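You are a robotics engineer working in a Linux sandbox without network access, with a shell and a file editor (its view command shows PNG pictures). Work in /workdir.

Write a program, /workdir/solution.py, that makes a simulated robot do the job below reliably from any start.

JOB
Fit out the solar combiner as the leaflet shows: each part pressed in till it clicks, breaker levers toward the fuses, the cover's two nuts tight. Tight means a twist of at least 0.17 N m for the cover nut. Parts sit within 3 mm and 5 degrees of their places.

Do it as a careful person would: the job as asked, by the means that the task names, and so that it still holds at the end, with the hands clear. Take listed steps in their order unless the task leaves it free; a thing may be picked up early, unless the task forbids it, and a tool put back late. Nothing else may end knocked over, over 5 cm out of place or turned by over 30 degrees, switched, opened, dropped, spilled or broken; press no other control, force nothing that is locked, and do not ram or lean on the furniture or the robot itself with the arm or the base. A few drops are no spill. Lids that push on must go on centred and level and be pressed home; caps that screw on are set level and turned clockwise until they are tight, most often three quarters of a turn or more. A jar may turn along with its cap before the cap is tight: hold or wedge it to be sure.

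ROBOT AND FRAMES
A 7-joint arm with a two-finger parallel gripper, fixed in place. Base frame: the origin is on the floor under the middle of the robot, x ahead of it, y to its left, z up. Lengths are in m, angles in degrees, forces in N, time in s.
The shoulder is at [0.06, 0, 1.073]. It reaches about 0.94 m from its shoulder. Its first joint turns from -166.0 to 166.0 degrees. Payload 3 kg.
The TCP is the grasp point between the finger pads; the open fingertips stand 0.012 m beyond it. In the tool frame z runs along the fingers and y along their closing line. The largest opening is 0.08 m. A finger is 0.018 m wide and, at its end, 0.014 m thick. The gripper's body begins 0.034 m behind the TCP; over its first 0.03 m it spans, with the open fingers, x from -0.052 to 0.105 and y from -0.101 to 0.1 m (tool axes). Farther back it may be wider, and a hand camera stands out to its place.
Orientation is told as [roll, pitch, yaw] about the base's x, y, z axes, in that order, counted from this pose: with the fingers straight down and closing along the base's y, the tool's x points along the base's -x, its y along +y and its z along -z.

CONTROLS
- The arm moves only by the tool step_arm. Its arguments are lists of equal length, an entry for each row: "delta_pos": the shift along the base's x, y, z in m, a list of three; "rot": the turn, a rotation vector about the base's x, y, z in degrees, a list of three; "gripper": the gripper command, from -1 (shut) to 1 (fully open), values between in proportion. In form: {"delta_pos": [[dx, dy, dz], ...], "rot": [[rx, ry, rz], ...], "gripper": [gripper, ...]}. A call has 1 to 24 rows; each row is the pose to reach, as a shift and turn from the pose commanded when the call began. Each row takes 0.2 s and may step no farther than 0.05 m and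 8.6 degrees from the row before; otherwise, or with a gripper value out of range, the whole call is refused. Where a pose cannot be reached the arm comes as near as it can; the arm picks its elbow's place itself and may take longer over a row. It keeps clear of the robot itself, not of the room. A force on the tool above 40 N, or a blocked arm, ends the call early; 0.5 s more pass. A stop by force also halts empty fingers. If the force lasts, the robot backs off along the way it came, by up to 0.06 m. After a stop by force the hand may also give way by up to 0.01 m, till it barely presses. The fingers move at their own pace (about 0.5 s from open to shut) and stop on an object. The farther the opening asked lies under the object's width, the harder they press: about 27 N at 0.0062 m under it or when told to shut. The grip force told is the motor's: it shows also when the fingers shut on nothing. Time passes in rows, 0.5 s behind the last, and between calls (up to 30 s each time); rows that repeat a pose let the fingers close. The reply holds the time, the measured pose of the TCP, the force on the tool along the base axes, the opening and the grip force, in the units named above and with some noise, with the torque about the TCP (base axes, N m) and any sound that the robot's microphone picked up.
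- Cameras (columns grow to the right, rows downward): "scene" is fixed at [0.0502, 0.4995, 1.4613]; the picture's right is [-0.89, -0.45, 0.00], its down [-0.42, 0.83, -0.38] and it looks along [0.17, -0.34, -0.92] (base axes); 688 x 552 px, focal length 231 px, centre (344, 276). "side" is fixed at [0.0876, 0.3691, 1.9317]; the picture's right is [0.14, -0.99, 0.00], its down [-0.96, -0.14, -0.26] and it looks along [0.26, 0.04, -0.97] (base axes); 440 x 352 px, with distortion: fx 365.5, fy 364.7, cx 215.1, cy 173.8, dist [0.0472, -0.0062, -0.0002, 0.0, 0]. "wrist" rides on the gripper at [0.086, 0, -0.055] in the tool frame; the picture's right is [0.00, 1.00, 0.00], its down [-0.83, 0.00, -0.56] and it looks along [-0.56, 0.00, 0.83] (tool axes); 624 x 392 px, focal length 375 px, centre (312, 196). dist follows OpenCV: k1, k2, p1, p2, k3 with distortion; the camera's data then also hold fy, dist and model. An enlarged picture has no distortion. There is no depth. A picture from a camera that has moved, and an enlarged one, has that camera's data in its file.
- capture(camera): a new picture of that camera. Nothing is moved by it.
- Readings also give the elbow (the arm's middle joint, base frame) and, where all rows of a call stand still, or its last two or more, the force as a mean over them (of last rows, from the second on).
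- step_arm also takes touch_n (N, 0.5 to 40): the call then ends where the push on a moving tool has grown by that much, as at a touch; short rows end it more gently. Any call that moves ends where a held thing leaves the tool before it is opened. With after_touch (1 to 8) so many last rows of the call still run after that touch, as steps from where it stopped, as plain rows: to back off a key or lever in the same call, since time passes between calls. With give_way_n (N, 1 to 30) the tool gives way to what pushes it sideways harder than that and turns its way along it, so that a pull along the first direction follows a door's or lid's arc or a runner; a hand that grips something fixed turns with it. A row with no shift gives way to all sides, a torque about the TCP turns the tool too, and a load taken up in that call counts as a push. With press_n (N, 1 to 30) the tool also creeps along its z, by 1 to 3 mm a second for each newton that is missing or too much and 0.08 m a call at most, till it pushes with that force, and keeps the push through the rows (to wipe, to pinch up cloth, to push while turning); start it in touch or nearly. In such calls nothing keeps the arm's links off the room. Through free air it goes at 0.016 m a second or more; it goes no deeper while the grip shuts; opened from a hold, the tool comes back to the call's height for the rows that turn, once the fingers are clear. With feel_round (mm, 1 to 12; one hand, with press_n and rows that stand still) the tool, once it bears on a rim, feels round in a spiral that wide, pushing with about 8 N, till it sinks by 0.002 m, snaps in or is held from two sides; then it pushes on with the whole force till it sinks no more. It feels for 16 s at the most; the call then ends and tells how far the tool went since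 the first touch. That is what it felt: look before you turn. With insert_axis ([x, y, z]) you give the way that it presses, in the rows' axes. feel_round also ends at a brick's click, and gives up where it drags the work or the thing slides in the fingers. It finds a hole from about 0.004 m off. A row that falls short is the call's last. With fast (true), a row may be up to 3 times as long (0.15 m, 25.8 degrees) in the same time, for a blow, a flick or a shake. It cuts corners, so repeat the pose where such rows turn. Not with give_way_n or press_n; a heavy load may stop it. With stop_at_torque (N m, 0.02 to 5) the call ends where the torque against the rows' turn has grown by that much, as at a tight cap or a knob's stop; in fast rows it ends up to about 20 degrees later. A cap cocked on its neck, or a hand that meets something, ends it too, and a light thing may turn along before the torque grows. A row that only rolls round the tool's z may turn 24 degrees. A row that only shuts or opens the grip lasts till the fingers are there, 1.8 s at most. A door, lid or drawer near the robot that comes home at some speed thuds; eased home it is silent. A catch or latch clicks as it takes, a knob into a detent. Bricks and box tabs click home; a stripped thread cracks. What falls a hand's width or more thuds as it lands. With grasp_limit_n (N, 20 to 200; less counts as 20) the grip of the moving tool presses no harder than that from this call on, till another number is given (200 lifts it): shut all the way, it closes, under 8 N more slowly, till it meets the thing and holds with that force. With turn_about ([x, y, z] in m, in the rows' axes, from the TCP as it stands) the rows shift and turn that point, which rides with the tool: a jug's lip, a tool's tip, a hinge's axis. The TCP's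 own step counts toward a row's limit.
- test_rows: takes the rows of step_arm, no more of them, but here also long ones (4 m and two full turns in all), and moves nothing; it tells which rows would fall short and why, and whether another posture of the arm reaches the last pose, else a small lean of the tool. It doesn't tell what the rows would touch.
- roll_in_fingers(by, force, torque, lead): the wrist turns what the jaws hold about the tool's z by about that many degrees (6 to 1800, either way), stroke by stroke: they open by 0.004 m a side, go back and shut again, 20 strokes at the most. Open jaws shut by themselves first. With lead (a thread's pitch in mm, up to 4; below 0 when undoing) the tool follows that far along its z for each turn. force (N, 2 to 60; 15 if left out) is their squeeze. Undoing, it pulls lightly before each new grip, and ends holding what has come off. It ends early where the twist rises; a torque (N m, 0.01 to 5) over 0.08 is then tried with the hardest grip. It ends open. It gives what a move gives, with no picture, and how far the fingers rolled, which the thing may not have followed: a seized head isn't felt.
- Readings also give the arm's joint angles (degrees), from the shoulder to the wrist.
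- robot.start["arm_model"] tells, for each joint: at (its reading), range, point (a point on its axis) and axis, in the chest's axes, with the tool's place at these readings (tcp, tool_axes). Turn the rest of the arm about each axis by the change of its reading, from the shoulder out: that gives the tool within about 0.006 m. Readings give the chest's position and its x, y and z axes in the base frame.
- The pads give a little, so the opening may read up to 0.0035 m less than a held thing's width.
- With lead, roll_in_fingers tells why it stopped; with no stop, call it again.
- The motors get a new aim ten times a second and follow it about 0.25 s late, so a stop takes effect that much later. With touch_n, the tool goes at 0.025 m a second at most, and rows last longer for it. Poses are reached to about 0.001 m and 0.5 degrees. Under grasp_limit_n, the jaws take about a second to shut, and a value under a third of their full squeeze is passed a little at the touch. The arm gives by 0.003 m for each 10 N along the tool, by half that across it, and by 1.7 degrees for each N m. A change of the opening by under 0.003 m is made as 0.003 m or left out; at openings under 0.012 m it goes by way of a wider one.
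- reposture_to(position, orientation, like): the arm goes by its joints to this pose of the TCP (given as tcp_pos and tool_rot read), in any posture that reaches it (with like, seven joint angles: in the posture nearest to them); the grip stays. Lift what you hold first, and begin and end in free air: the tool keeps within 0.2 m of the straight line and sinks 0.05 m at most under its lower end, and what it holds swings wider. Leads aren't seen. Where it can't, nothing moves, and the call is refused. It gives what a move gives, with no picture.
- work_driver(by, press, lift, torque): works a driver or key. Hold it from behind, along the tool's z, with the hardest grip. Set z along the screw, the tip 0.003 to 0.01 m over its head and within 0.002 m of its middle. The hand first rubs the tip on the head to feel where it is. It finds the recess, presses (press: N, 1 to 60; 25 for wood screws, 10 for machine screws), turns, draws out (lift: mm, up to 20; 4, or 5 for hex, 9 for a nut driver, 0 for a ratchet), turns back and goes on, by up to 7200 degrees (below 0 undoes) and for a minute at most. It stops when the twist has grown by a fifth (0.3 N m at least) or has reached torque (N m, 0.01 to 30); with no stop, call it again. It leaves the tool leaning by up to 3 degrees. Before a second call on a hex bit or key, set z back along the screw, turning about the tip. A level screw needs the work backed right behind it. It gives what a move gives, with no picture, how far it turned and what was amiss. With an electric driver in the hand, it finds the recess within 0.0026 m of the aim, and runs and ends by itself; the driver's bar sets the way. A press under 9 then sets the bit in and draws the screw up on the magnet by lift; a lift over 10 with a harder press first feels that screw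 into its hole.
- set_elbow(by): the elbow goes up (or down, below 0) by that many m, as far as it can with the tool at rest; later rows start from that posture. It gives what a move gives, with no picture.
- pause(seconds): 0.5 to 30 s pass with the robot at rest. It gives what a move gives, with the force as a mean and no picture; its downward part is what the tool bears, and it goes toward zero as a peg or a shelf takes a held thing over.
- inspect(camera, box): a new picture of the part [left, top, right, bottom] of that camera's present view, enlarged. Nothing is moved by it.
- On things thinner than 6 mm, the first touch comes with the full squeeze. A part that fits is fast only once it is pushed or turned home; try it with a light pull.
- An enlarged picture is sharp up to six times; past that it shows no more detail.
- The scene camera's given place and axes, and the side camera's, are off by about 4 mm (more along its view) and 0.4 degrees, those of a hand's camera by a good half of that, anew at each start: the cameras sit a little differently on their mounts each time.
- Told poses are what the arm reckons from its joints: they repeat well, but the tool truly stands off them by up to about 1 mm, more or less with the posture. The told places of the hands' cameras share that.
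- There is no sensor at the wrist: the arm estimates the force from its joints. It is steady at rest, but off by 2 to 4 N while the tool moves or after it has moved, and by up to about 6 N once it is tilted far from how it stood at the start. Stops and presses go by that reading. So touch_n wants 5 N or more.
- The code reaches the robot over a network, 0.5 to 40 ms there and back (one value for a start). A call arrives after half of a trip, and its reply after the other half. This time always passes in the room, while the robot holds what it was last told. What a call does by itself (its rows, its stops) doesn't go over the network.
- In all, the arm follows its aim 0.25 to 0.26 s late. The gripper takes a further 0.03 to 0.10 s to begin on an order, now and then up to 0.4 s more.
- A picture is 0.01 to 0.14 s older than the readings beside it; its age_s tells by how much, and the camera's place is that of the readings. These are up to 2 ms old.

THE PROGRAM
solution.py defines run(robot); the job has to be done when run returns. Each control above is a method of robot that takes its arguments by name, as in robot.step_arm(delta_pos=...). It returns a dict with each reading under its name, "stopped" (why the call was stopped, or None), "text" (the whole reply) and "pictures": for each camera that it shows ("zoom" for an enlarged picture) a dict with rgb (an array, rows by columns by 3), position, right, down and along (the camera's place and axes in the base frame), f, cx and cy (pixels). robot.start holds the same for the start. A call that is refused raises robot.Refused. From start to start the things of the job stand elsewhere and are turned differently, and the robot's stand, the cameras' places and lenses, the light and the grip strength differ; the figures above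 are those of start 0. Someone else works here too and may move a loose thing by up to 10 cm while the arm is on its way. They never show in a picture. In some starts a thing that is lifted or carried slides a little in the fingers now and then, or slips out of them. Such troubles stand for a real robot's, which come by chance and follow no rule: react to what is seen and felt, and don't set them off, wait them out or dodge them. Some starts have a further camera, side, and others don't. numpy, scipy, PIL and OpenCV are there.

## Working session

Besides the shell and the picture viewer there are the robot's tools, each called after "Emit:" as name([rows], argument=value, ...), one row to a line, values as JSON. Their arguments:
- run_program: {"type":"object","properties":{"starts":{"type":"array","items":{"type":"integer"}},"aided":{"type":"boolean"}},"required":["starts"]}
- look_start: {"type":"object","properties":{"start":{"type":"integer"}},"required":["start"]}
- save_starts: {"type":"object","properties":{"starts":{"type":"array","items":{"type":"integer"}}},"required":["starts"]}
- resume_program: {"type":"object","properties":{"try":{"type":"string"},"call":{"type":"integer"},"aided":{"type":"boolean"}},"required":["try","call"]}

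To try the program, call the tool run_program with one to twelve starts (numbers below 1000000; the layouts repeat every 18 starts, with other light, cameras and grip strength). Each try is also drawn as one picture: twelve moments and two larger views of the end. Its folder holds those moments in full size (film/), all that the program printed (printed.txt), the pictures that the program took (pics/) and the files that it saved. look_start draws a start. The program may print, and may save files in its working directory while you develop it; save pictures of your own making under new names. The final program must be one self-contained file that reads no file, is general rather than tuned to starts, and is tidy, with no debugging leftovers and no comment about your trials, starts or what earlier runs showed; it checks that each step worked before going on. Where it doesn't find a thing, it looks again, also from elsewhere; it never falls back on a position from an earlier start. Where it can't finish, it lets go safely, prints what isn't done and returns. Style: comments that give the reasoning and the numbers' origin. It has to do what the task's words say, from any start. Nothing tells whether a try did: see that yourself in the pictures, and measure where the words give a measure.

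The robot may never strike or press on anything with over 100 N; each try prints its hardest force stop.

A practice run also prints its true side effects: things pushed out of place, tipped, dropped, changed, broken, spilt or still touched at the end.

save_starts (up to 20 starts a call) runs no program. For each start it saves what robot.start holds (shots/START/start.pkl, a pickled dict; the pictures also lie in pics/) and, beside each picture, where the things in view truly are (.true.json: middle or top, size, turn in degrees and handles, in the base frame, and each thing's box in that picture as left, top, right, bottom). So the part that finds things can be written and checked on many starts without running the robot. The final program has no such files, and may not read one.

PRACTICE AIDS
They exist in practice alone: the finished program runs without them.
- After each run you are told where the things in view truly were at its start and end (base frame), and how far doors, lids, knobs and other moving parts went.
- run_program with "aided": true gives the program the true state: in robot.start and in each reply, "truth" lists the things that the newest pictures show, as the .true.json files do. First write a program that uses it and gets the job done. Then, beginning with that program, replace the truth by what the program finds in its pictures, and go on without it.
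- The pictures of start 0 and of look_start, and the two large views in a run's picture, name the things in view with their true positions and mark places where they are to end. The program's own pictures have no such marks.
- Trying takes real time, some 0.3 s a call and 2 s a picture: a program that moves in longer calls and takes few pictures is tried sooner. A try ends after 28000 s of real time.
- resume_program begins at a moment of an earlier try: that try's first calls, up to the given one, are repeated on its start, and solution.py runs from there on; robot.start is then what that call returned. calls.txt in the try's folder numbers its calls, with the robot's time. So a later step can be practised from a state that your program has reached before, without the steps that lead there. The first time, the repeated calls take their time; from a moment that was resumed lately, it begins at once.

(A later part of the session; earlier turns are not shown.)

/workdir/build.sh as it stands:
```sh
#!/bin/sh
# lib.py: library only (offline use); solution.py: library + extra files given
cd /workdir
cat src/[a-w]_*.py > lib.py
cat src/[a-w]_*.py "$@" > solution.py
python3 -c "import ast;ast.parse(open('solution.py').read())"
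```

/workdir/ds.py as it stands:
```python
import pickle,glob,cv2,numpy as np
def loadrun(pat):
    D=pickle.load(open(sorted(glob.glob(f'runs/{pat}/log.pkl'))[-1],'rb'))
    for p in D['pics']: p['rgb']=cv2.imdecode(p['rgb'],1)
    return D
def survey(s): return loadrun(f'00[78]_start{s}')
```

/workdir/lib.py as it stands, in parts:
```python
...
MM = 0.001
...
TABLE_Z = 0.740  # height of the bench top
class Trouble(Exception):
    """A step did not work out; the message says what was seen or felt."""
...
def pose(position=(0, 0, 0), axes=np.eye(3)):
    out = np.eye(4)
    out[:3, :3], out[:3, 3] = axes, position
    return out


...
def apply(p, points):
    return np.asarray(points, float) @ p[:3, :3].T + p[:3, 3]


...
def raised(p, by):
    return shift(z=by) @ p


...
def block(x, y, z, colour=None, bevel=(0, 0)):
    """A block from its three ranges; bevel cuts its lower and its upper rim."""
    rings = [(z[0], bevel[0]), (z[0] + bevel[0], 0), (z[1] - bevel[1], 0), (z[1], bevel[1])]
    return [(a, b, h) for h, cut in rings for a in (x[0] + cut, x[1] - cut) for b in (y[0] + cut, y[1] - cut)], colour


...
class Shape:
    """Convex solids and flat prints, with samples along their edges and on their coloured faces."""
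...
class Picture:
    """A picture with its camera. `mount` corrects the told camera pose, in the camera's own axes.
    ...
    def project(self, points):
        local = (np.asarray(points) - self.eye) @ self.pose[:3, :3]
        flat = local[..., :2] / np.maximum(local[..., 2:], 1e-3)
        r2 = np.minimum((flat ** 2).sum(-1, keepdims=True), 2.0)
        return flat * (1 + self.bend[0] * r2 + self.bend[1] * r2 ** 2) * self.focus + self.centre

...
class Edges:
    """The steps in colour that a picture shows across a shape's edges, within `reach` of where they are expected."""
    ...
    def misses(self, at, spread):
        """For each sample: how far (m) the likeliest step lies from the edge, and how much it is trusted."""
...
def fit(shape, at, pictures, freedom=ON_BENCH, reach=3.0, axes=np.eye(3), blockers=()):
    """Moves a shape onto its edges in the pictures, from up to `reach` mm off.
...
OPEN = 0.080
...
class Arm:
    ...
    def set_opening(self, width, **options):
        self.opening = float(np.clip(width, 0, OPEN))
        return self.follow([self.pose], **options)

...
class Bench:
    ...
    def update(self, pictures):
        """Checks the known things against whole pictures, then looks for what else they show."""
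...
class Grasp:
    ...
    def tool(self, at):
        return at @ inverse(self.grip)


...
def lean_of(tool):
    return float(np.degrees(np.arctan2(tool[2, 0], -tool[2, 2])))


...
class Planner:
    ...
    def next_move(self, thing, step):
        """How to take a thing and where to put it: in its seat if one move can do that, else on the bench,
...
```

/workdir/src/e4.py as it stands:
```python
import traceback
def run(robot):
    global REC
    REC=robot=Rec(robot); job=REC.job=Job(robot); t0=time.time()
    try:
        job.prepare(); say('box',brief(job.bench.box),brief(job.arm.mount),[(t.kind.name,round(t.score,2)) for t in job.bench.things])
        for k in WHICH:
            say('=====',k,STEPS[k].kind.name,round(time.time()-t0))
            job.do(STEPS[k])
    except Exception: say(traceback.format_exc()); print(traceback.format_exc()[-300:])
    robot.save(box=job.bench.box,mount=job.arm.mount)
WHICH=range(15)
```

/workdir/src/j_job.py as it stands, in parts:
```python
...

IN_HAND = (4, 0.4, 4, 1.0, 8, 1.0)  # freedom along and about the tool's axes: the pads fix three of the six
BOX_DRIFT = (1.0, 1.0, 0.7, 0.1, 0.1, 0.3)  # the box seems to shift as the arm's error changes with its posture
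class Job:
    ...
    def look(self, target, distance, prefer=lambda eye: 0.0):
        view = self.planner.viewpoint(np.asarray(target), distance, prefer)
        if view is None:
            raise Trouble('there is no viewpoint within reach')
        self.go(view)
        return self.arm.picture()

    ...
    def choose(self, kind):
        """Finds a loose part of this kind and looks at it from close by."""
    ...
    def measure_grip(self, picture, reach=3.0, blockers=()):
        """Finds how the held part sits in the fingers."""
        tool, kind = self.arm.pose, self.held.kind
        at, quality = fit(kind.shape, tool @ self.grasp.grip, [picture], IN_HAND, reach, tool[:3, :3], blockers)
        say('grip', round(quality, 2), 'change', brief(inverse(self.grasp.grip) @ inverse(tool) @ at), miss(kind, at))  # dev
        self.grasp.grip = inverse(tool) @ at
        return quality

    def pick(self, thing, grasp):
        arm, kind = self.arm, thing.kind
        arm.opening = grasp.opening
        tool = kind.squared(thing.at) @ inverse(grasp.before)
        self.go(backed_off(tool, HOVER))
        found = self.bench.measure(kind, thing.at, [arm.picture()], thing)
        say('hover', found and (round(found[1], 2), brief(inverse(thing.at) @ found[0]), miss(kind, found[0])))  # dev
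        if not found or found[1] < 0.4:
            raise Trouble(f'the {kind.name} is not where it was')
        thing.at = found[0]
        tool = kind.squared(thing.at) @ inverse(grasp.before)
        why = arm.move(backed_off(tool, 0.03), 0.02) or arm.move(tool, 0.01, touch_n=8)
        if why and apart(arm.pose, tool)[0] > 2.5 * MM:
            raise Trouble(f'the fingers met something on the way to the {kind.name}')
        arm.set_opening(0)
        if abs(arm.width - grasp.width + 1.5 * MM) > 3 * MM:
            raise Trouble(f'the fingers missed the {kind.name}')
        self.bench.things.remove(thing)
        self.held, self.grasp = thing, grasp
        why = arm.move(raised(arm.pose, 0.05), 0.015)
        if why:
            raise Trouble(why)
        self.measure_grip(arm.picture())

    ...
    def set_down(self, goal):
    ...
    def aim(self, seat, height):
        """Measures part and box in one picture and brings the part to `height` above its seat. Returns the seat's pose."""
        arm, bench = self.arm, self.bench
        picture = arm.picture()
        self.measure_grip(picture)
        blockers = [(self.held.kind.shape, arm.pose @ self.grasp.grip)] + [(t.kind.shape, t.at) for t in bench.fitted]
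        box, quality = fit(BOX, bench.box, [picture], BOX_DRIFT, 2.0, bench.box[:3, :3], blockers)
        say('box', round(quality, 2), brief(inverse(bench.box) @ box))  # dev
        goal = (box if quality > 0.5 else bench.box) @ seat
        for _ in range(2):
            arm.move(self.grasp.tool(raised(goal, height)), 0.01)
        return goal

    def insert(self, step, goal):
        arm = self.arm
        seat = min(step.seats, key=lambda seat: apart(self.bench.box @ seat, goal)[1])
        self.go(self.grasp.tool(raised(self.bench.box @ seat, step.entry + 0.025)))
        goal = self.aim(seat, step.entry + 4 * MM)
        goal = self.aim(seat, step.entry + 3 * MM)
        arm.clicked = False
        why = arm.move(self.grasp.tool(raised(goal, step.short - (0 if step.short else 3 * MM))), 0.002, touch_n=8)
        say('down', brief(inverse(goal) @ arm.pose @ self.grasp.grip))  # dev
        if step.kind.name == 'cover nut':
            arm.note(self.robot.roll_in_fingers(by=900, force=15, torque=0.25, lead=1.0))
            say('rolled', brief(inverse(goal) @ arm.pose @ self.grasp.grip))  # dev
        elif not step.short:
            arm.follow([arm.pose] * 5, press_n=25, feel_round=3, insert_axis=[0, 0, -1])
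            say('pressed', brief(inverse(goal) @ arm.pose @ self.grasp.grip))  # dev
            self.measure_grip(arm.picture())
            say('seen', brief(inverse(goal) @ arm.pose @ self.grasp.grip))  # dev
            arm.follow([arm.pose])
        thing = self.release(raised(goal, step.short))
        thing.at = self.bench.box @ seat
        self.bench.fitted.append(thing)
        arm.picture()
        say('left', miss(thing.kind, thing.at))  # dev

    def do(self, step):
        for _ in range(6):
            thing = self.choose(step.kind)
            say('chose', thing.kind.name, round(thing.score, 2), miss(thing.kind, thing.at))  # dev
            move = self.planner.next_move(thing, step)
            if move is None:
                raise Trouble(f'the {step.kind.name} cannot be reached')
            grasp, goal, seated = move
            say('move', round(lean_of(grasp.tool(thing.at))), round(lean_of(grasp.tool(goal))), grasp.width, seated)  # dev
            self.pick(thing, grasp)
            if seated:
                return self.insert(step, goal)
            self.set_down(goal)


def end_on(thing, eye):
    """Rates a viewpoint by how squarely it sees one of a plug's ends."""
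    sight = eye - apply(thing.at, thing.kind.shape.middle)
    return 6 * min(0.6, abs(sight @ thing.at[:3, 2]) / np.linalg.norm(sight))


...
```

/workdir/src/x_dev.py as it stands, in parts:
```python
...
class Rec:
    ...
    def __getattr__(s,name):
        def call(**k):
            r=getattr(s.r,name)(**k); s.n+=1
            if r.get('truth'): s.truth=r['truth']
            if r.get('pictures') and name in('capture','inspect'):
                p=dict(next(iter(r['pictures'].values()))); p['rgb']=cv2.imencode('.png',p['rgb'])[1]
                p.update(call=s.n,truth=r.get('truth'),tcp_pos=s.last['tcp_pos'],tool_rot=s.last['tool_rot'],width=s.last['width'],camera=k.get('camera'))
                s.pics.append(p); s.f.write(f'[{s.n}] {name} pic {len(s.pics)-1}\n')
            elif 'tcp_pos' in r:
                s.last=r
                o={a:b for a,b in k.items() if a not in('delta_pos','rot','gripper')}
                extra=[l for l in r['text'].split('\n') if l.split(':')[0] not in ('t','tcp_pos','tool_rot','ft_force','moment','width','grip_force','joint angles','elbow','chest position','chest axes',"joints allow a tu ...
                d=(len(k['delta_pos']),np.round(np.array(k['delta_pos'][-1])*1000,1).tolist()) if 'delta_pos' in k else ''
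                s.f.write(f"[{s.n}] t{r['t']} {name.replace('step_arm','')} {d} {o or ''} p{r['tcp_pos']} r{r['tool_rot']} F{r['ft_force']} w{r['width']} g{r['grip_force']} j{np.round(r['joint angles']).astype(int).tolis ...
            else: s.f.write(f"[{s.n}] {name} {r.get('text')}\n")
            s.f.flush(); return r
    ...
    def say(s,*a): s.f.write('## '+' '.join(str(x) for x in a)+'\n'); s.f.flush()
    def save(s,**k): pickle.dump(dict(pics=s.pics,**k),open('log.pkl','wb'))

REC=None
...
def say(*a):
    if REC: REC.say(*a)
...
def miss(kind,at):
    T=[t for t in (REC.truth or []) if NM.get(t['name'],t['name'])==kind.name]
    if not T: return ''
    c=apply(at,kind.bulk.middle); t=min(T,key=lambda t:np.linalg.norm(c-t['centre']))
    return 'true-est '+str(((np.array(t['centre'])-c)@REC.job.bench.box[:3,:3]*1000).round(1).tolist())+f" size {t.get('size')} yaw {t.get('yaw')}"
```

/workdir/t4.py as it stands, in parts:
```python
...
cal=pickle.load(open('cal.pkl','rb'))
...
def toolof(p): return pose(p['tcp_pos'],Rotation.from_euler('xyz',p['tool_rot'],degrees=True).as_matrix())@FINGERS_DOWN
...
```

Emit:
run_program(starts=[0], aided=true)

```text
start 0: the program ran to its end; ended at 97 s after 44 calls; force stops 0; side effects: none; picture: runs/009_start0/film.png
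truly, at the start (base frame, m): clear cover middle [0.718, 0.274, 0.787], turned -38.0 degrees; blue string fuse middle [0.072, 0.58, 0.755], turned -35.0 degrees; yellow string fuse middle [0.105, 0.557, 0.755], turned -35.0 degrees; yellow string fuse middle [0.171, 0.511, 0.755], turned -35.0 degrees; blue string fuse middle [0.138, 0.534, 0.755], turned -35.0 degrees; fuse guard middle [0.32, 0.74, 0.766], turned -67.0 degrees; red surge plug middle [0.183, 0.636, 0.749], turned 110.0 degrees; circuit breaker middle [0.51, 0.239, 0.777], turned -34.0 degrees; green surge plug middle [0.474, 0.635, 0.749], turned 36.0 degrees; circuit breaker middle [0.561, 0.146, 0.777], turned -44.0 degrees; red surge plug middle [0.037, 0.753, 0.749], turned 72.0 degrees; circuit breaker middle [0.649, 0.09, 0.777], turned -37.0 degrees; comb bar middle [0.539, 0.555, 0.746], turned 95.0 degrees; cover nut middle [0.238, 0.675, 0.752], turned -97.0 degrees; cover nut middle [0.601, 0.498, 0.752], turned -116.0 degrees
truly, at the end (base frame, m): clear cover middle [0.718, 0.274, 0.787], turned -38.0 degrees; blue string fuse middle [0.072, 0.58, 0.755], turned -35.0 degrees; yellow string fuse middle [0.105, 0.557, 0.755], turned -35.0 degrees; yellow string fuse middle [0.171, 0.511, 0.755], turned -35.0 degrees; blue string fuse middle [0.138, 0.534, 0.755], turned -35.0 degrees; fuse guard middle [0.32, 0.74, 0.766], turned -67.0 degrees; red surge plug middle [0.252, 0.647, 0.754], turned 156.0 degrees; circuit breaker middle [0.51, 0.239, 0.777], turned -34.0 degrees; green surge plug middle [0.474, 0.635, 0.749], turned 36.0 degrees; circuit breaker middle [0.561, 0.146, 0.777], turned -44.0 degrees; red surge plug middle [0.037, 0.753, 0.749], turned 72.0 degrees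; circuit breaker middle [0.649, 0.09, 0.777], turned -37.0 degrees; comb bar middle [0.539, 0.555, 0.746], turned 95.0 degrees; cover nut middle [0.216, 0.686, 0.752], turned -71.0 degrees; cover nut middle [0.601, 0.498, 0.752], turned -116.0 degrees; fuse board middle [0.143, 0.53, 0.749], turned -35.0 degrees
TEPS[k])
    ~~~~~~^^^^^^^^^^
  File "solution.py", line 1474, in do
    self.pick(thing, grasp)
    ~~~~~~~~~^^^^^^^^^^^^^^
  File "solution.py", line 1407, in pick
    raise Trouble(why)
<run_path>.Trouble: stopped in row 4: the held thing left the tool; the commanded pose is now the measured one
```

```bash
cd /workdir && sed -n '/=====/,$p' runs/009_start0/trace.txt | cut -c1-260 | head -70; grep '## box' runs/009_start0/trace.txt | head -1
```

```text
## ===== 0 red plug 34
[20] t60.6  (20, [-528.7, 320.2, -207.5])  p[0.1647, 0.5391, 0.9005] r[0.1, -12.0, 78.9] F[-2.5, -1.6, -1.3] w0.0799 g0.1 j[71, 12, 7, 136, -4, 20, 3] 
[21] capture pic 9
[22] inspect pic 10
## top 0.51 [0.4  0.43 0.91]
## chose red plug 0.75 true-est [-0.8, -1.6, 0.6] size [0.018, 0.045, 0.054] yaw 110.0
## move -19 70 0.045 False
[23] t65.3  (8, [30.0, 69.1, -70.9])  p[0.1945, 0.6085, 0.8295] r[-0.2, -20.0, 109.7] F[-2.1, -3.1, -0.5] w0.067 g0.0 j[54, 32, 22, 122, 2, 11, -40] 
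[24] capture pic 11
## hover (0.77, '[0.7, 0.6, 0.2][0.5, -0.3, -0.5]', 'true-est [-0.8, -1.2, 0.0] size [0.018, 0.045, 0.054] yaw 110.0')
[25] t66.5  (3, [-2.5, 6.9, -43.7])  p[0.1919, 0.6153, 0.7858] r[-0.1, -20.0, 110.1] F[-1.8, -1.5, -0.3] w0.067 g0.0 j[56, 39, 20, 119, 0, 8, -40] 
[26] t68.2  (3, [-1.7, 4.9, -29.5]) {'touch_n': 8} p[0.1903, 0.62, 0.7565] r[-0.2, -20.0, 110.1] F[-1.9, -0.9, -0.9] w0.067 g0.1 j[58, 44, 19, 117, -1, 6, -40] 
[27] t69.7  (1, [0.0, 0.0, 0.0])  p[0.1901, 0.6202, 0.7566] r[0.1, -20.0, 109.8] F[-2.1, -1.0, -1.8] w0.0444 g26.9 j[58, 44, 19, 117, 0, 6, -40] ['mean force: [-2.03, -0.91, -1.37]']
[28] t71.0  (4, [0.0, 0.0, 50.0])  p[0.1906, 0.6197, 0.8062] r[0.1, -19.9, 109.8] F[-0.2, -2.4, -3.3] w0.0444 g27.2 j[57, 37, 20, 119, 2, 10, -40] 
[29] capture pic 12
## grip 0.94 change [0.4, -0.2, -4.2][-0.0, -0.7, 0.3] true-est [2.3, -1.6, 0.1] size [0.018, 0.045, 0.054] yaw 171.0
[30] t75.8  (20, [67.1, -36.5, 100.0])  p[0.2569, 0.5838, 0.9073] r[0.4, 70.5, -179.8] F[-1.6, -2.5, -3.1] w0.0444 g27.5 j[86, 31, 2, 112, -81, 74, -39] 
[31] t77.3  (5, [0.8, -0.6, -89.1])  p[0.2585, 0.5826, 0.8174] r[-0.3, 70.8, 179.4] F[-2.0, -2.8, -3.9] w0.0444 g26.8 j[86, 43, 2, 107, -83, 73, -31] 
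[32] capture pic 13
## grip 0.86 change [-1.3, -0.0, 1.3][-0.1, 0.6, 0.2] true-est [-1.7, -1.2, 1.5] size [0.018, 0.045, 0.054] yaw -180.0
[33] t78.3  (2, [-1.6, 0.8, -26.4])  p[0.2571, 0.5836, 0.7906] r[0.7, 70.0, 180.0] F[-3.9, -2.4, -1.7] w0.0444 g26.8 j[85, 47, 2, 105, -83, 73, -30] 
[34] t79.5  (3, [-0.2, -0.2, -5.1]) {'touch_n': 6} p[0.2567, 0.5837, 0.786] r[0.6, 70.0, 179.9] F[-2.5, -1.6, -1.5] w0.0444 g27.1 j[85, 47, 2, 104, -83, 72, -30] 
[35] t80.2  (1, [0.0, 0.0, 0.0])  p[0.2568, 0.5837, 0.786] r[0.6, 70.0, 179.9] F[-2.4, -1.6, -2.0] w0.0555 g0.1 j[85, 47, 2, 104, -83, 72, -30] ['mean force: [-2.49, -1.61, -1.92]']
[36] t81.7  (5, [0.0, 0.0, 60.0])  p[0.2565, 0.5833, 0.8462] r[0.6, 69.9, 179.9] F[-2.4, -2.0, -4.0] w0.0555 g0.1 j[85, 39, 3, 109, -82, 73, -34] 
[37] t85.9  (18, [11.4, 7.8, 101.3])  p[0.2679, 0.5906, 0.9472] r[-0.3, 24.0, 70.4] F[-0.7, -2.0, -1.0] w0.0555 g0.1 j[64, 36, 9, 82, -5, 86, 3] 
[38] capture pic 14
## chose red plug 0.79 true-est [-0.0, -0.5, 0.2] size [0.018, 0.045, 0.054] yaw 180.0
## move -1 0 0.018000000000000002 True
[39] t91.3  (6, [-4.6, -7.3, -86.4])  p[0.2632, 0.5842, 0.8611] r[0.1, 0.2, 89.3] F[0.0, -1.1, -0.7] w0.0403 g0.1 j[61, 29, 10, 112, -8, 40, -14] 
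[40] capture pic 15
## hover (0.77, '[-0.7, -1.0, -0.4][0.1, 0.2, 0.9]', 'true-est [0.3, -1.7, 0.6] size [0.018, 0.045, 0.054] yaw 180.0')
[41] t92.5  (3, [0.8, 0.2, -45.7])  p[0.2638, 0.5841, 0.8147] r[0.0, -0.2, 90.3] F[-1.2, -2.4, -0.4] w0.0403 g0.0 j[61, 34, 10, 112, -9, 35, -14] 
[42] t94.2  (3, [0.2, 0.3, -29.3]) {'touch_n': 8} p[0.2639, 0.5848, 0.7856] r[0.0, -0.2, 90.3] F[-1.6, -1.4, 0.1] w0.0403 g0.1 j[62, 38, 9, 110, -10, 32, -13] 
[43] t95.2  (1, [0.0, 0.0, 0.0])  p[0.2645, 0.5839, 0.7852] r[0.0, -0.2, 90.3] F[-1.9, -1.1, 0.1] w0.0178 g27.1 j[62, 38, 9, 111, -10, 32, -13] ['mean force: [-1.73, -1.27, 0.08]']
[44] t96.5  (4, [0.0, 0.0, 50.0])  p[0.2644, 0.5841, 0.8357] r[0.0, -0.2, 90.3] F[-1.6, -2.4, -2.3] w0.0 g18.5 j[60, 32, 10, 112, -9, 37, -14] ['stopped in row 4: the held thing left the tool; the commanded pose is now the measured one']
## Traceback (most recent call last):
  File "solution.py", line 1550, in run
    job.do(STEPS[k])
    ~~~~~~^^^^^^^^^^
  File "solution.py", line 1474, in do
    self.pick(thing, grasp)
    ~~~~~~~~~^^^^^^^^^^^^^^
  File "solution.py", line 1407, in pick
    raise Trouble(why)
<run_path>.Trouble: stopped in row 4: the held thing left the tool; the commanded pose is now the measured one

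## box [428.1, 435.1, 740.4][-0.0, 0.0, -44.9] [1.7, -0.1, 3.7][-0.3, -0.1, -0.1] [('fuse guard', 0.68), ('clear cover', 0.77), ('fuse board', 0.62), ('red plug', 0.58), ('red plug', 0.56), ('green plug', 0.55), ('breaker', 0.6), ('breaker', 0.59), ('breaker', 0.58), ('blue fuse', 0.58), ('blue fuse', 0.7), ('yellow fuse', 0.65), ('yellow fuse', 0.66), ('cover nut', 0.63), ('comb bar', 0.56), ('cover nut', 0.6)]
```

```bash
cd /workdir && cat > pv.py <<'EOF'
# pv.py RUN i j k ... -> v/p.png montage of the run's pictures
import sys,numpy as np,cv2
from ds import loadrun
D=loadrun(sys.argv[1]); ims=[]
for a in sys.argv[2:]:
    im=D['pics'][int(a)]['rgb'][...,::-1].copy(); im=cv2.resize(im,(624,392)); cv2.putText(im,a,(5,20),0,.7,(0,255,255),2); ims.append(im)
n=2 if len(ims)<=4 else 3
while len(ims)%n and len(ims)>1: ims.append(ims[0]*0)
cv2.imwrite('v/p.png',np.vstack([np.hstack(ims[k:k+n]) for k in range(0,len(ims),n)]))
EOF
python3 pv.py 009_start0 10 11 12 13 14 15
```

```text
(no output)
```

View /workdir/v/p.png

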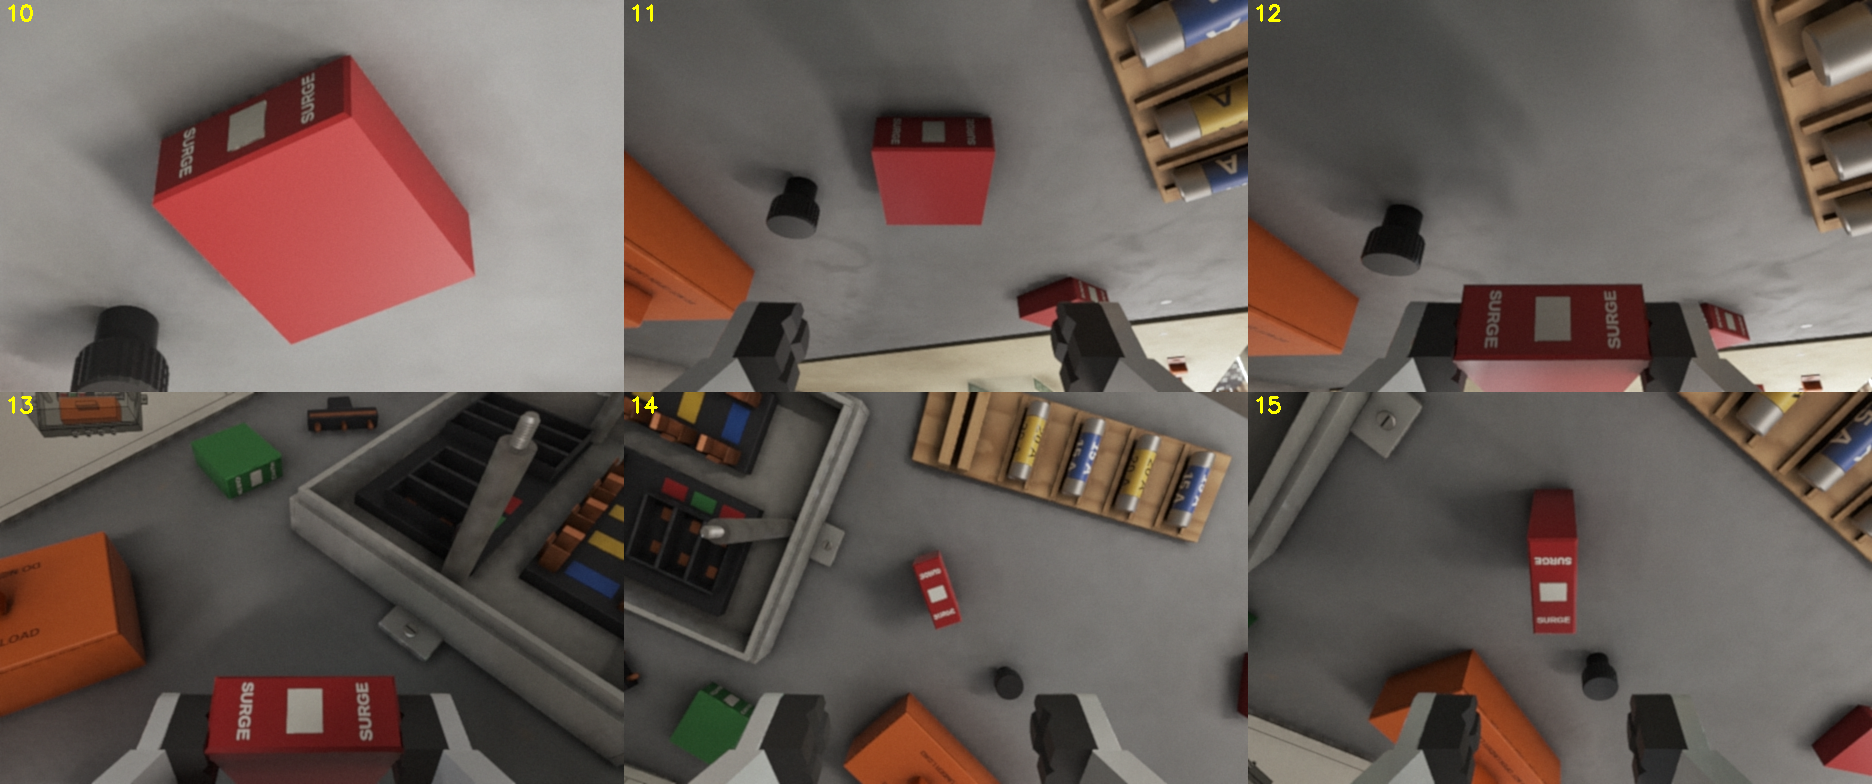

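```bash
cd /workdir && cat > t13.py <<'EOF'
from t4 import *
ims=[]
for s,k in ((0,1),(3,3),(5,5),(9,4)):
    p=survey(s)['pics'][k if k>2 else 4]; im=p['rgb'][...,::-1]
    ims.append(np.hstack([cv2.resize(im[285:392,70:200],None,fx=5,fy=5,interpolation=cv2.INTER_CUBIC),cv2.resize(im[285:392,424:554],None,fx=5,fy=5,interpolation=cv2.INTER_CUBIC)]))
cv2.imwrite('v/p.png',(255*(np.vstack(ims[:2])/255.)**.6).astype(np.uint8))
for s in range(18): print(s,brief:=( (cal[s][1][:3,3]*1000).round(1),Rotation.from_matrix(cal[s][1][:3,:3]).as_rotvec(degrees=True).round(2)),survey(s)['pics'][4]['f'],survey(s)['pics'][4]['width'])
EOF
python3 t13.py
```

```text
0 (array([1.7, 0.6, 3.5]), array([-0.08, -0.1 , -0.07])) 374.6 0.0799
1 (array([ 0.3, -0.1, -0.4]), array([ 0.32, -0.2 , -0.09])) 374.6 0.0799
2 (array([-1.6, -1. ,  2.3]), array([ 0.17, -0.16, -0.04])) 374.6 0.0801
3 (array([ 1.7, -0.5, -0.9]), array([ 0.06, -0.06, -0.06])) 374.6 0.0801
4 (array([-1.7,  0.7, -0. ]), array([-0.03,  0.15,  0.09])) 374.6 0.08
5 (array([ 0.7, -0.2, -1.9]), array([ 0.07, -0.13, -0.07])) 374.6 0.08
6 (array([ 0.1, -1.2, -0.4]), array([ 0.28, -0.03, -0.01])) 374.6 0.08
7 (array([ 2.6,  0.4, -4.3]), array([ 0.17,  0.09, -0.01])) 374.6 0.08
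8 (array([-0.3,  1.7, -5. ]), array([ 0.12, -0.18, -0.07])) 374.6 0.0799
9 (array([-1. ,  0.2,  5.1]), array([-0.01, -0.21, -0.06])) 374.6 0.08
10 (array([-1.4, -1.4,  2.9]), array([0.15, 0.04, 0.04])) 374.6 0.0799
11 (array([-1.7, -1.4,  3.6]), array([ 0.31, -0.09, -0.  ])) 374.6 0.08
12 (array([ 0.2, -1.5,  1.3]), array([ 0.04,  0.  , -0.01])) 374.6 0.0801
13 (array([0.5, 0.3, 1. ]), array([ 0.02, -0.15, -0.07])) 374.6 0.0799
14 (array([ 1.2, -0.2,  0.5]), array([-0.16, -0.08, -0.05])) 374.6 0.08
15 (array([-0.7, -0.3, -2.3]), array([0.03, 0.14, 0.07])) 374.6 0.0802
16 (array([0.1, 1. , 0.4]), array([-0.11, -0.16, -0.07])) 374.6 0.08
17 (array([0.7, 3. , 0.5]), array([0.13, 0.2 , 0.07])) 374.6 0.08
```

View /workdir/v/p.png

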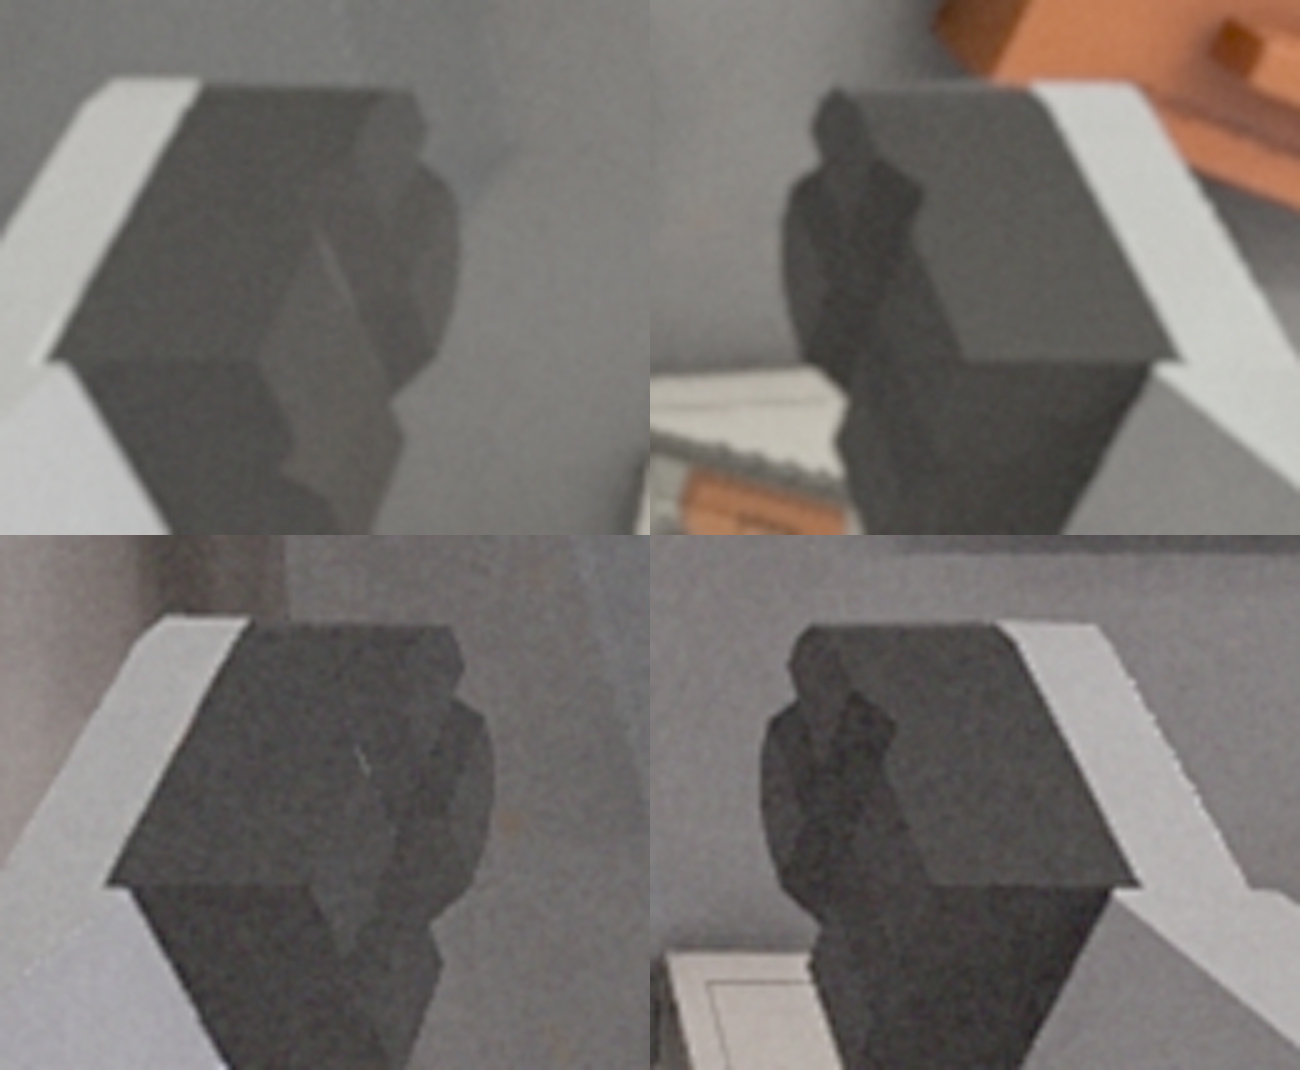

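```bash
cd /workdir && cat > t14.py <<'EOF'
from t4 import *
from scipy.optimize import least_squares
def tips(w,P):
    X0,a,b,z1,z0,a2=P; h=w*500
    pr=[]
    for s in (-1,1):
        def seg(p,q,n): return (np.array([p,q,q,p],float),None,np.array(n,float))
        pr+=[seg((X0,s*(h+a),z0+1),(X0,s*(h+a),z1-1),(1,0,0)),seg((X0,s*(h+b),z0+4),(X0,s*(h+b),z1-2),(1,0,0)),
             seg((X0,s*(h+a+.7),z1),(X0,s*(h+b-.7),z1),(1,0,0)),seg((X0-1,s*(h+a2),z0),(X0-8,s*(h+a2),z0),(0,0,-1)),seg((X0,s*(h+a-.5),z0),(X0,s*(h+4),z0),(1,0,0))]
    return Shape([block((-1,1),(-1,1),(500,501))],pr,spacing=1.0,solid_edges=False)
P0=np.array([8.8,9.2,13.8,12,-5.5,8.6])
if __name__=='__main__':
  ims=[]
  for s in (0,3):
    p=survey(s)['pics'][4]; P=Picture(p,cal[s][1]); sh=tips(p['width'],P0); T=toolof(p)
    im=cv2.resize(p['rgb'][...,::-1],None,fx=5,fy=5,interpolation=cv2.INTER_CUBIC)
    for x,y in (P.project(apply(T,sh.point))+.5)*5-.5: cv2.circle(im,(round(x),round(y)),2,(0,255,0),-1)
    ims.append(np.hstack([im[1425:,350:1000],im[1425:,2120:2770]]))
  cv2.imwrite('v/p.png',(255*(np.vstack(ims[:2])/255.)**.6).astype(np.uint8))
EOF
python3 t14.py
```

```text
(no output)
```

View /workdir/v/p.png

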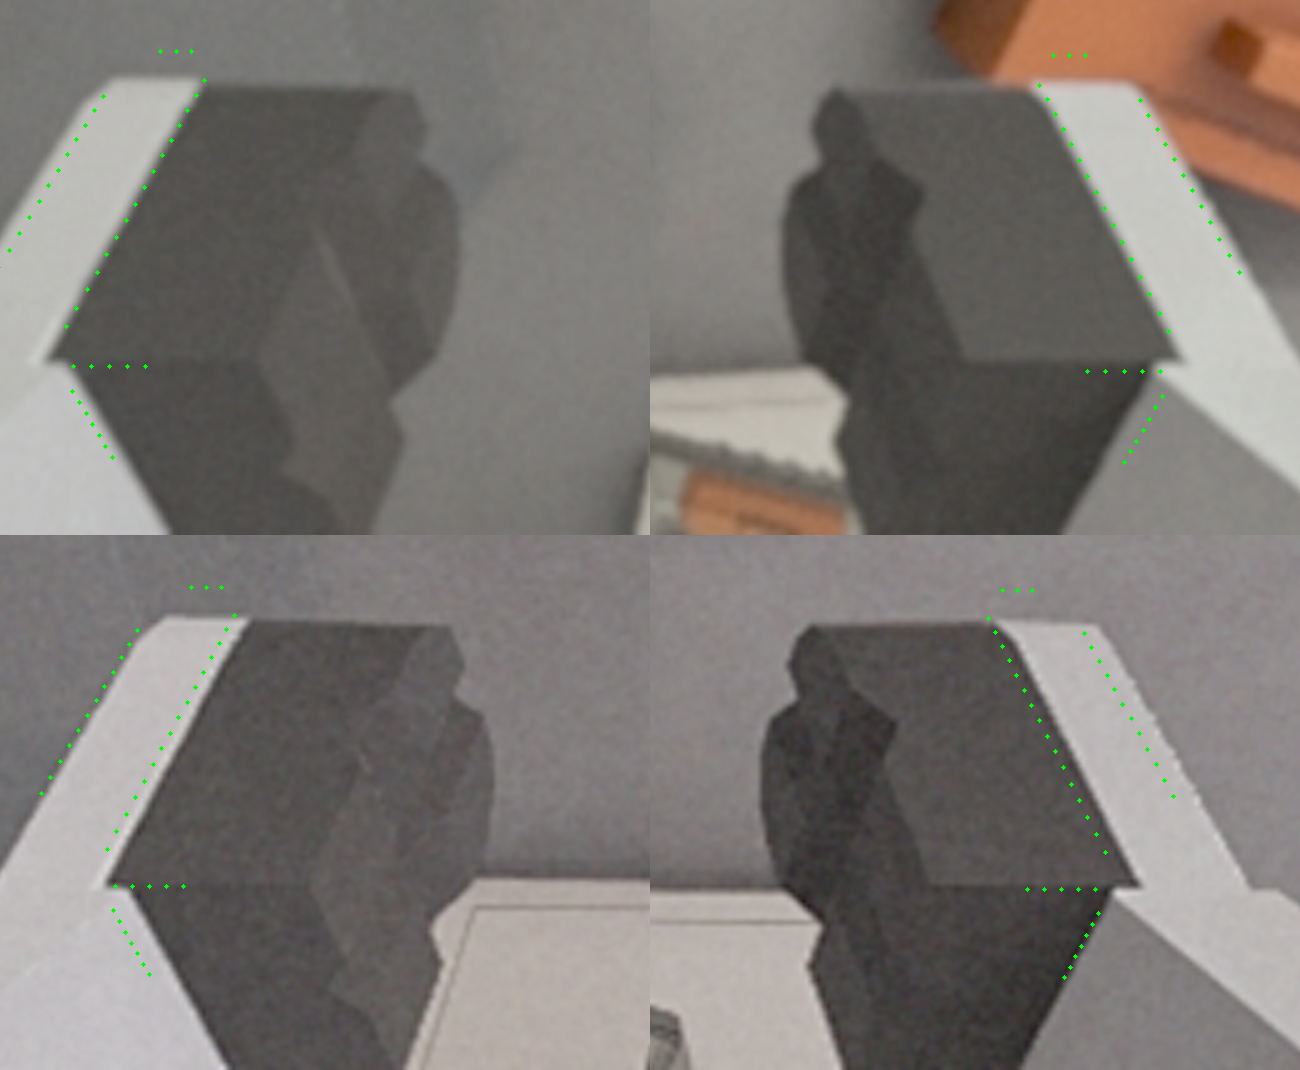

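```bash
cd /workdir && cat > t15.py <<'EOF'
from t14 import *
PP={s:[(Picture(p,cal[s][1]),toolof(p),p['width']) for p in survey(s)['pics'][3:]] for s in range(18)}
P=np.array([8.8,9.2,14.0,9.7,-5.3,8.2])
for it in range(4):
    out=[];res=[]
    for s in range(18):
        r=[]
        for pic,T,w in PP[s]:
            sh=tips(.08,P); sh.middle=np.zeros(3)
            at,q=fit(sh,T,[pic],(5,5,5,.01,.01,.01),2.5,pic.pose[:3,:3])
            r.append(np.r_[(at[:3,3]-T[:3,3])@pic.pose[:3,:3]*1000,q])
            e=Edges(pic,sh,at,MM); m,tr=e.misses(at,.5*MM)
            J=[]
            for k in range(6):
                d=np.zeros(6); d[k]=.01; sh2=tips(.08,P+d)
                if len(sh2.point)!=len(sh.point): sh2=tips(.08,P-d); sg=-1
                else: sg=1
                idx=[np.flatnonzero((sh.point==o).all(1))[0] for o in e.own]
                J.append(sg*((pic.project(apply(at,sh2.point[idx]))-pic.project(apply(at,e.own)))*e.normal).sum(1)/e.scale/.01 if len(sh2.point)==len(sh.point) else 0*m)
            res.append((np.array(J).T*np.sqrt(tr)[:,None],m*np.sqrt(tr)))
        out.append(np.r_[np.mean(r,0),np.std(r,0)[:3]])
    out=np.array(out); J=np.vstack([r[0] for r in res])[:,1:]; m=np.concatenate([r[1] for r in res])
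    P[1:]+=np.linalg.lstsq(J,m,rcond=None)[0]; print(P.round(2),out.mean(0).round(2),out.std(0).round(2))
M=np.array([cal[s][1][:3,3]*1000 for s in range(18)])
print(np.c_[M,out[:,:4]].round(1)); print(M.mean(0),(M-out[:,:3]).mean(0),(M-out[:,:3]).std(0),M.std(0))
EOF
python3 t15.py
```

```text
[ 8.8   9.1  14.14  9.82 -5.41  8.09] [ 0.25  0.11 -0.33  0.91  0.1   0.12  0.09] [0.26 0.21 0.48 0.02 0.05 0.05 0.06]
[ 8.8   9.1  14.15  9.83 -5.43  8.08] [ 0.26  0.11 -0.32  0.93  0.1   0.12  0.09] [0.25 0.21 0.48 0.02 0.05 0.05 0.06]
[ 8.8   9.1  14.15  9.82 -5.44  8.07] [ 0.26  0.11 -0.32  0.93  0.1   0.12  0.09] [0.25 0.21 0.48 0.02 0.05 0.05 0.06]
[ 8.8   9.1  14.15  9.81 -5.44  8.07] [ 0.26  0.1  -0.31  0.93  0.1   0.12  0.09] [0.25 0.21 0.48 0.02 0.05 0.05 0.06]
[[ 1.7  0.6  3.5 -0.2 -0.1  0.2  0.9]
 [ 0.3 -0.1 -0.4  0.5  0.1 -0.5  1. ]
 [-1.6 -1.   2.3  0.1  0.1 -0.1  0.9]
 [ 1.7 -0.5 -0.9  0.7 -0.1  0.1  0.9]
 [-1.7  0.7 -0.   0.3  0.1  0.1  0.9]
 [ 0.7 -0.2 -1.9  0.3 -0.  -0.2  0.9]
 [ 0.1 -1.2 -0.4  0.1 -0.2 -0.4  0.9]
 [ 2.6  0.4 -4.3  0.1  0.1 -0.2  0.9]
 [-0.3  1.7 -5.   0.3  0.2 -0.1  1. ]
 [-1.   0.2  5.1 -0.1  0.4 -0.4  0.9]
 [-1.4 -1.4  2.9  0.2  0.3 -0.2  0.9]
 [-1.7 -1.4  3.6  0.2  0.2 -1.2  0.9]
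 [ 0.2 -1.5  1.3  0.6 -0.   0.1  0.9]
 [ 0.5  0.3  1.   0.8  0.5 -1.5  0.9]
 [ 1.2 -0.2  0.5  0.1  0.4 -1.   0.9]
 [-0.7 -0.3 -2.3  0.3 -0.2 -0.3  0.9]
 [ 0.1  1.   0.4  0.3  0.   0.2  0.9]
 [ 0.7  3.   0.5  0.1 -0.  -0.1  0.9]]
[0.07970974 0.01454465 0.32221748] [-0.17599466 -0.0865898   0.63636136] [1.2318967  1.14873401 2.69236136] [1.23860225 1.13433688 2.57911838]
```

```bash
cd /workdir
python3 - <<'EOF'
s=open('/workdir/src/j_job.py').read()
a=s.index('    def do(self, step):'); b=s.index('def end_on(')
s=s[:a]+'''    def advance(self, step):
        """Makes one move with a part. Returns whether it is now fitted."""
        thing = self.choose(step.kind)
        say('chose', thing.kind.name, round(thing.score, 2), miss(thing.kind, thing.at))  # dev
        move = self.planner.next_move(thing, step)
        if move is None:
            raise Trouble(f'the {step.kind.name} cannot be reached')
        grasp, goal, seated = move
        say('move', round(lean_of(grasp.tool(thing.at))), round(lean_of(grasp.tool(goal))), grasp.width, seated)  # dev
        self.pick(thing, grasp)
        if seated:
            self.insert(step, goal)
        else:
            self.set_down(goal)
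        return seated

    def recover(self):
        arm = self.arm
        place = np.r_[arm.pose[:2, 3], TABLE_Z]
        self.held = None
        arm.set_opening(arm.width + 0.01)
        arm.move(raised(arm.pose, 0.08), 0.02)
        arm.opening = OPEN
        self.bench.update([self.look(place, 0.33)])

    def do(self, step):
        troubles = 0
        for _ in range(10):
            try:
                if self.advance(step):
                    return
            except Trouble as trouble:
                say('TROUBLE', trouble)  # dev
                troubles += 1
                if troubles > 2:
                    break
                self.recover()


'''+s[b:]
s=s.replace("IN_HAND = (4, 0.4, 4, 1.0, 8, 1.0)","IN_HAND = (.4, 0.4, .4, 1.0, 8, 1.0)")
s=s.replace("""        say('grip', round(quality, 2),""","""        keep('grip', kind, tool @ self.grasp.grip, at)  # dev
        say('grip', round(quality, 2),""")
s=s.replace("""        say('hover', found""","""        keep('hover', kind, thing.at, found[0] if found else thing.at)  # dev
        say('hover', found""")
s=s.replace("""        say('box', round(quality, 2)""","""        keep('box', None, bench.box, box)  # dev
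        say('box', round(quality, 2)""")
s=s.replace("""        say('left', miss""","""        keep('left', thing.kind, thing.at, thing.at)  # dev
        say('left', miss""")
open('/workdir/src/j_job.py','w').write(s)
s=open('/workdir/src/x_dev.py').read()
s+='''FITS=[]
def keep(what,kind,before,after):
    if REC: FITS.append(dict(what=what,kind=kind and kind.name,before=before,after=after,pic=len(REC.pics)-1))
'''
s=s.replace("pickle.dump(dict(pics=s.pics,**k)","pickle.dump(dict(pics=s.pics,fits=FITS,**k)")
s=s.replace('''+f" size {t.get('size')} yaw {t.get('yaw')}"''','''+f" z {t['centre'][2]} yaw {t.get('yaw')}"''')
s=s.replace("p{r['tcp_pos']} r{r['tool_rot']} F{r['ft_force']} w{r['width']} g{r['grip_force']} j{np.round(r['joint angles']).astype(int).tolist()} {extra or ''}","z{r['tcp_pos'][2]} F{r['ft_force']} M{r['moment']} w{r['width']} g{r['grip_force']} {[e for e in extra if not e.startswith('mean force')] or ''} || p{r['tcp_pos']} r{r['tool_rot']} j{np.round(r['joint angles']).astype(int).tolist()}")
open('/workdir/src/x_dev.py','w').write(s)
EOF
./build.sh src/x_dev.py src/e4.py
```

```text
(no output)
```

Emit:
run_program(starts=[0,2], aided=true)

```text
start 0: the program ran to its end; ended at 775 s after 496 calls; force stops 0; side effects: none; picture: runs/010_start0/film.png
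truly, at the start (base frame, m): clear cover middle [0.718, 0.274, 0.787], turned -38.0 degrees; blue string fuse middle [0.072, 0.58, 0.755], turned -35.0 degrees; yellow string fuse middle [0.105, 0.557, 0.755], turned -35.0 degrees; yellow string fuse middle [0.171, 0.511, 0.755], turned -35.0 degrees; blue string fuse middle [0.138, 0.534, 0.755], turned -35.0 degrees; fuse guard middle [0.32, 0.74, 0.766], turned -67.0 degrees; red surge plug middle [0.183, 0.636, 0.749], turned 110.0 degrees; circuit breaker middle [0.51, 0.239, 0.777], turned -34.0 degrees; green surge plug middle [0.474, 0.635, 0.749], turned 36.0 degrees; circuit breaker middle [0.561, 0.146, 0.777], turned -44.0 degrees; red surge plug middle [0.037, 0.753, 0.749], turned 72.0 degrees; circuit breaker middle [0.649, 0.09, 0.777], turned -37.0 degrees; comb bar middle [0.539, 0.555, 0.746], turned 95.0 degrees; cover nut middle [0.238, 0.675, 0.752], turned -97.0 degrees; cover nut middle [0.601, 0.498, 0.752], turned -116.0 degrees
truly, at the end (base frame, m): clear cover middle [0.428, 0.434, 0.814], turned -45.0 degrees; blue string fuse middle [0.425, 0.364, 0.767], turned -45.0 degrees; yellow string fuse middle [0.38, 0.409, 0.767], turned -45.0 degrees; yellow string fuse middle [0.403, 0.387, 0.767], turned -45.0 degrees; blue string fuse middle [0.357, 0.432, 0.767], turned -45.0 degrees; fuse guard middle [0.391, 0.398, 0.772], turned 135.0 degrees; red surge plug middle [0.407, 0.508, 0.789], turned 135.0 degrees; circuit breaker middle [0.503, 0.416, 0.793], turned -45.0 degrees; green surge plug middle [0.424, 0.494, 0.784], turned -45.0 degrees; circuit breaker middle [0.488, 0.431, 0.793], turned -45.0 degrees; red surge plug middle [0.264, 0.542, 0.762], turned -5.0 degrees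; circuit breaker middle [0.473, 0.446, 0.793], turned -45.0 degrees; comb bar middle [0.51, 0.453, 0.814], turned -45.0 degrees; cover nut middle [0.323, 0.567, 0.752], turned -174.0 degrees; cover nut middle [0.601, 0.498, 0.752], turned -116.0 degrees; fuse board middle [0.14, 0.532, 0.749], turned -35.0 degrees

start 2: the program ran to its end; ended at 808 s after 444 calls; force stops 0; side effects: none; picture: runs/010_start2/film.png
truly, at the start (base frame, m): clear cover middle [0.776, 0.247, 0.787], turned 54.0 degrees; blue string fuse middle [0.067, 0.618, 0.755], turned -43.0 degrees; yellow string fuse middle [0.097, 0.591, 0.755], turned -43.0 degrees; yellow string fuse middle [0.155, 0.536, 0.755], turned -43.0 degrees; blue string fuse middle [0.126, 0.564, 0.755], turned -43.0 degrees; fuse guard middle [0.223, 0.688, 0.766], turned 9.0 degrees; red surge plug middle [0.332, 0.605, 0.749], turned -54.0 degrees; circuit breaker middle [0.497, 0.25, 0.777], turned -77.0 degrees; green surge plug middle [0.417, 0.661, 0.749], turned -25.0 degrees; circuit breaker middle [0.509, 0.172, 0.777], turned -42.0 degrees; red surge plug middle [0.549, 0.521, 0.749], turned -168.0 degrees; circuit breaker middle [0.576, 0.1, 0.777], turned -57.0 degrees; comb bar middle [0.206, 0.415, 0.746], turned -147.0 degrees; cover nut middle [0.334, 0.27, 0.752], turned -36.0 degrees; cover nut middle [0.137, 0.453, 0.752], turned -150.0 degrees; fuse board middle [0.13, 0.559, 0.749], turned -43.0 degrees
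truly, at the end (base frame, m): clear cover middle [0.428, 0.435, 0.814], turned 135.0 degrees; blue string fuse middle [0.425, 0.365, 0.767], turned -45.0 degrees; yellow string fuse middle [0.38, 0.41, 0.767], turned -45.0 degrees; yellow string fuse middle [0.403, 0.387, 0.767], turned -45.0 degrees; blue string fuse middle [0.357, 0.432, 0.767], turned 135.0 degrees; fuse guard middle [0.391, 0.398, 0.772], turned -45.0 degrees; red surge plug middle [0.409, 0.51, 0.784], turned 136.0 degrees; circuit breaker middle [0.503, 0.416, 0.793], turned -45.0 degrees; green surge plug middle [0.424, 0.496, 0.783], turned -45.0 degrees; circuit breaker middle [0.488, 0.431, 0.793], turned -45.0 degrees; red surge plug middle [0.549, 0.521, 0.749], turned -168.0 degrees; circuit breaker middle [0.473, 0.446, 0.793], turned -45.0 degrees; comb bar middle [0.51, 0.453, 0.814], turned -45.0 degrees; cover nut middle [0.501, 0.362, 0.855], turned 39.0 degrees; cover nut middle [0.355, 0.508, 0.855], turned 119.0 degrees; leaflet middle [0.659, 0.64, 0.873], turned -42.0 degrees
```

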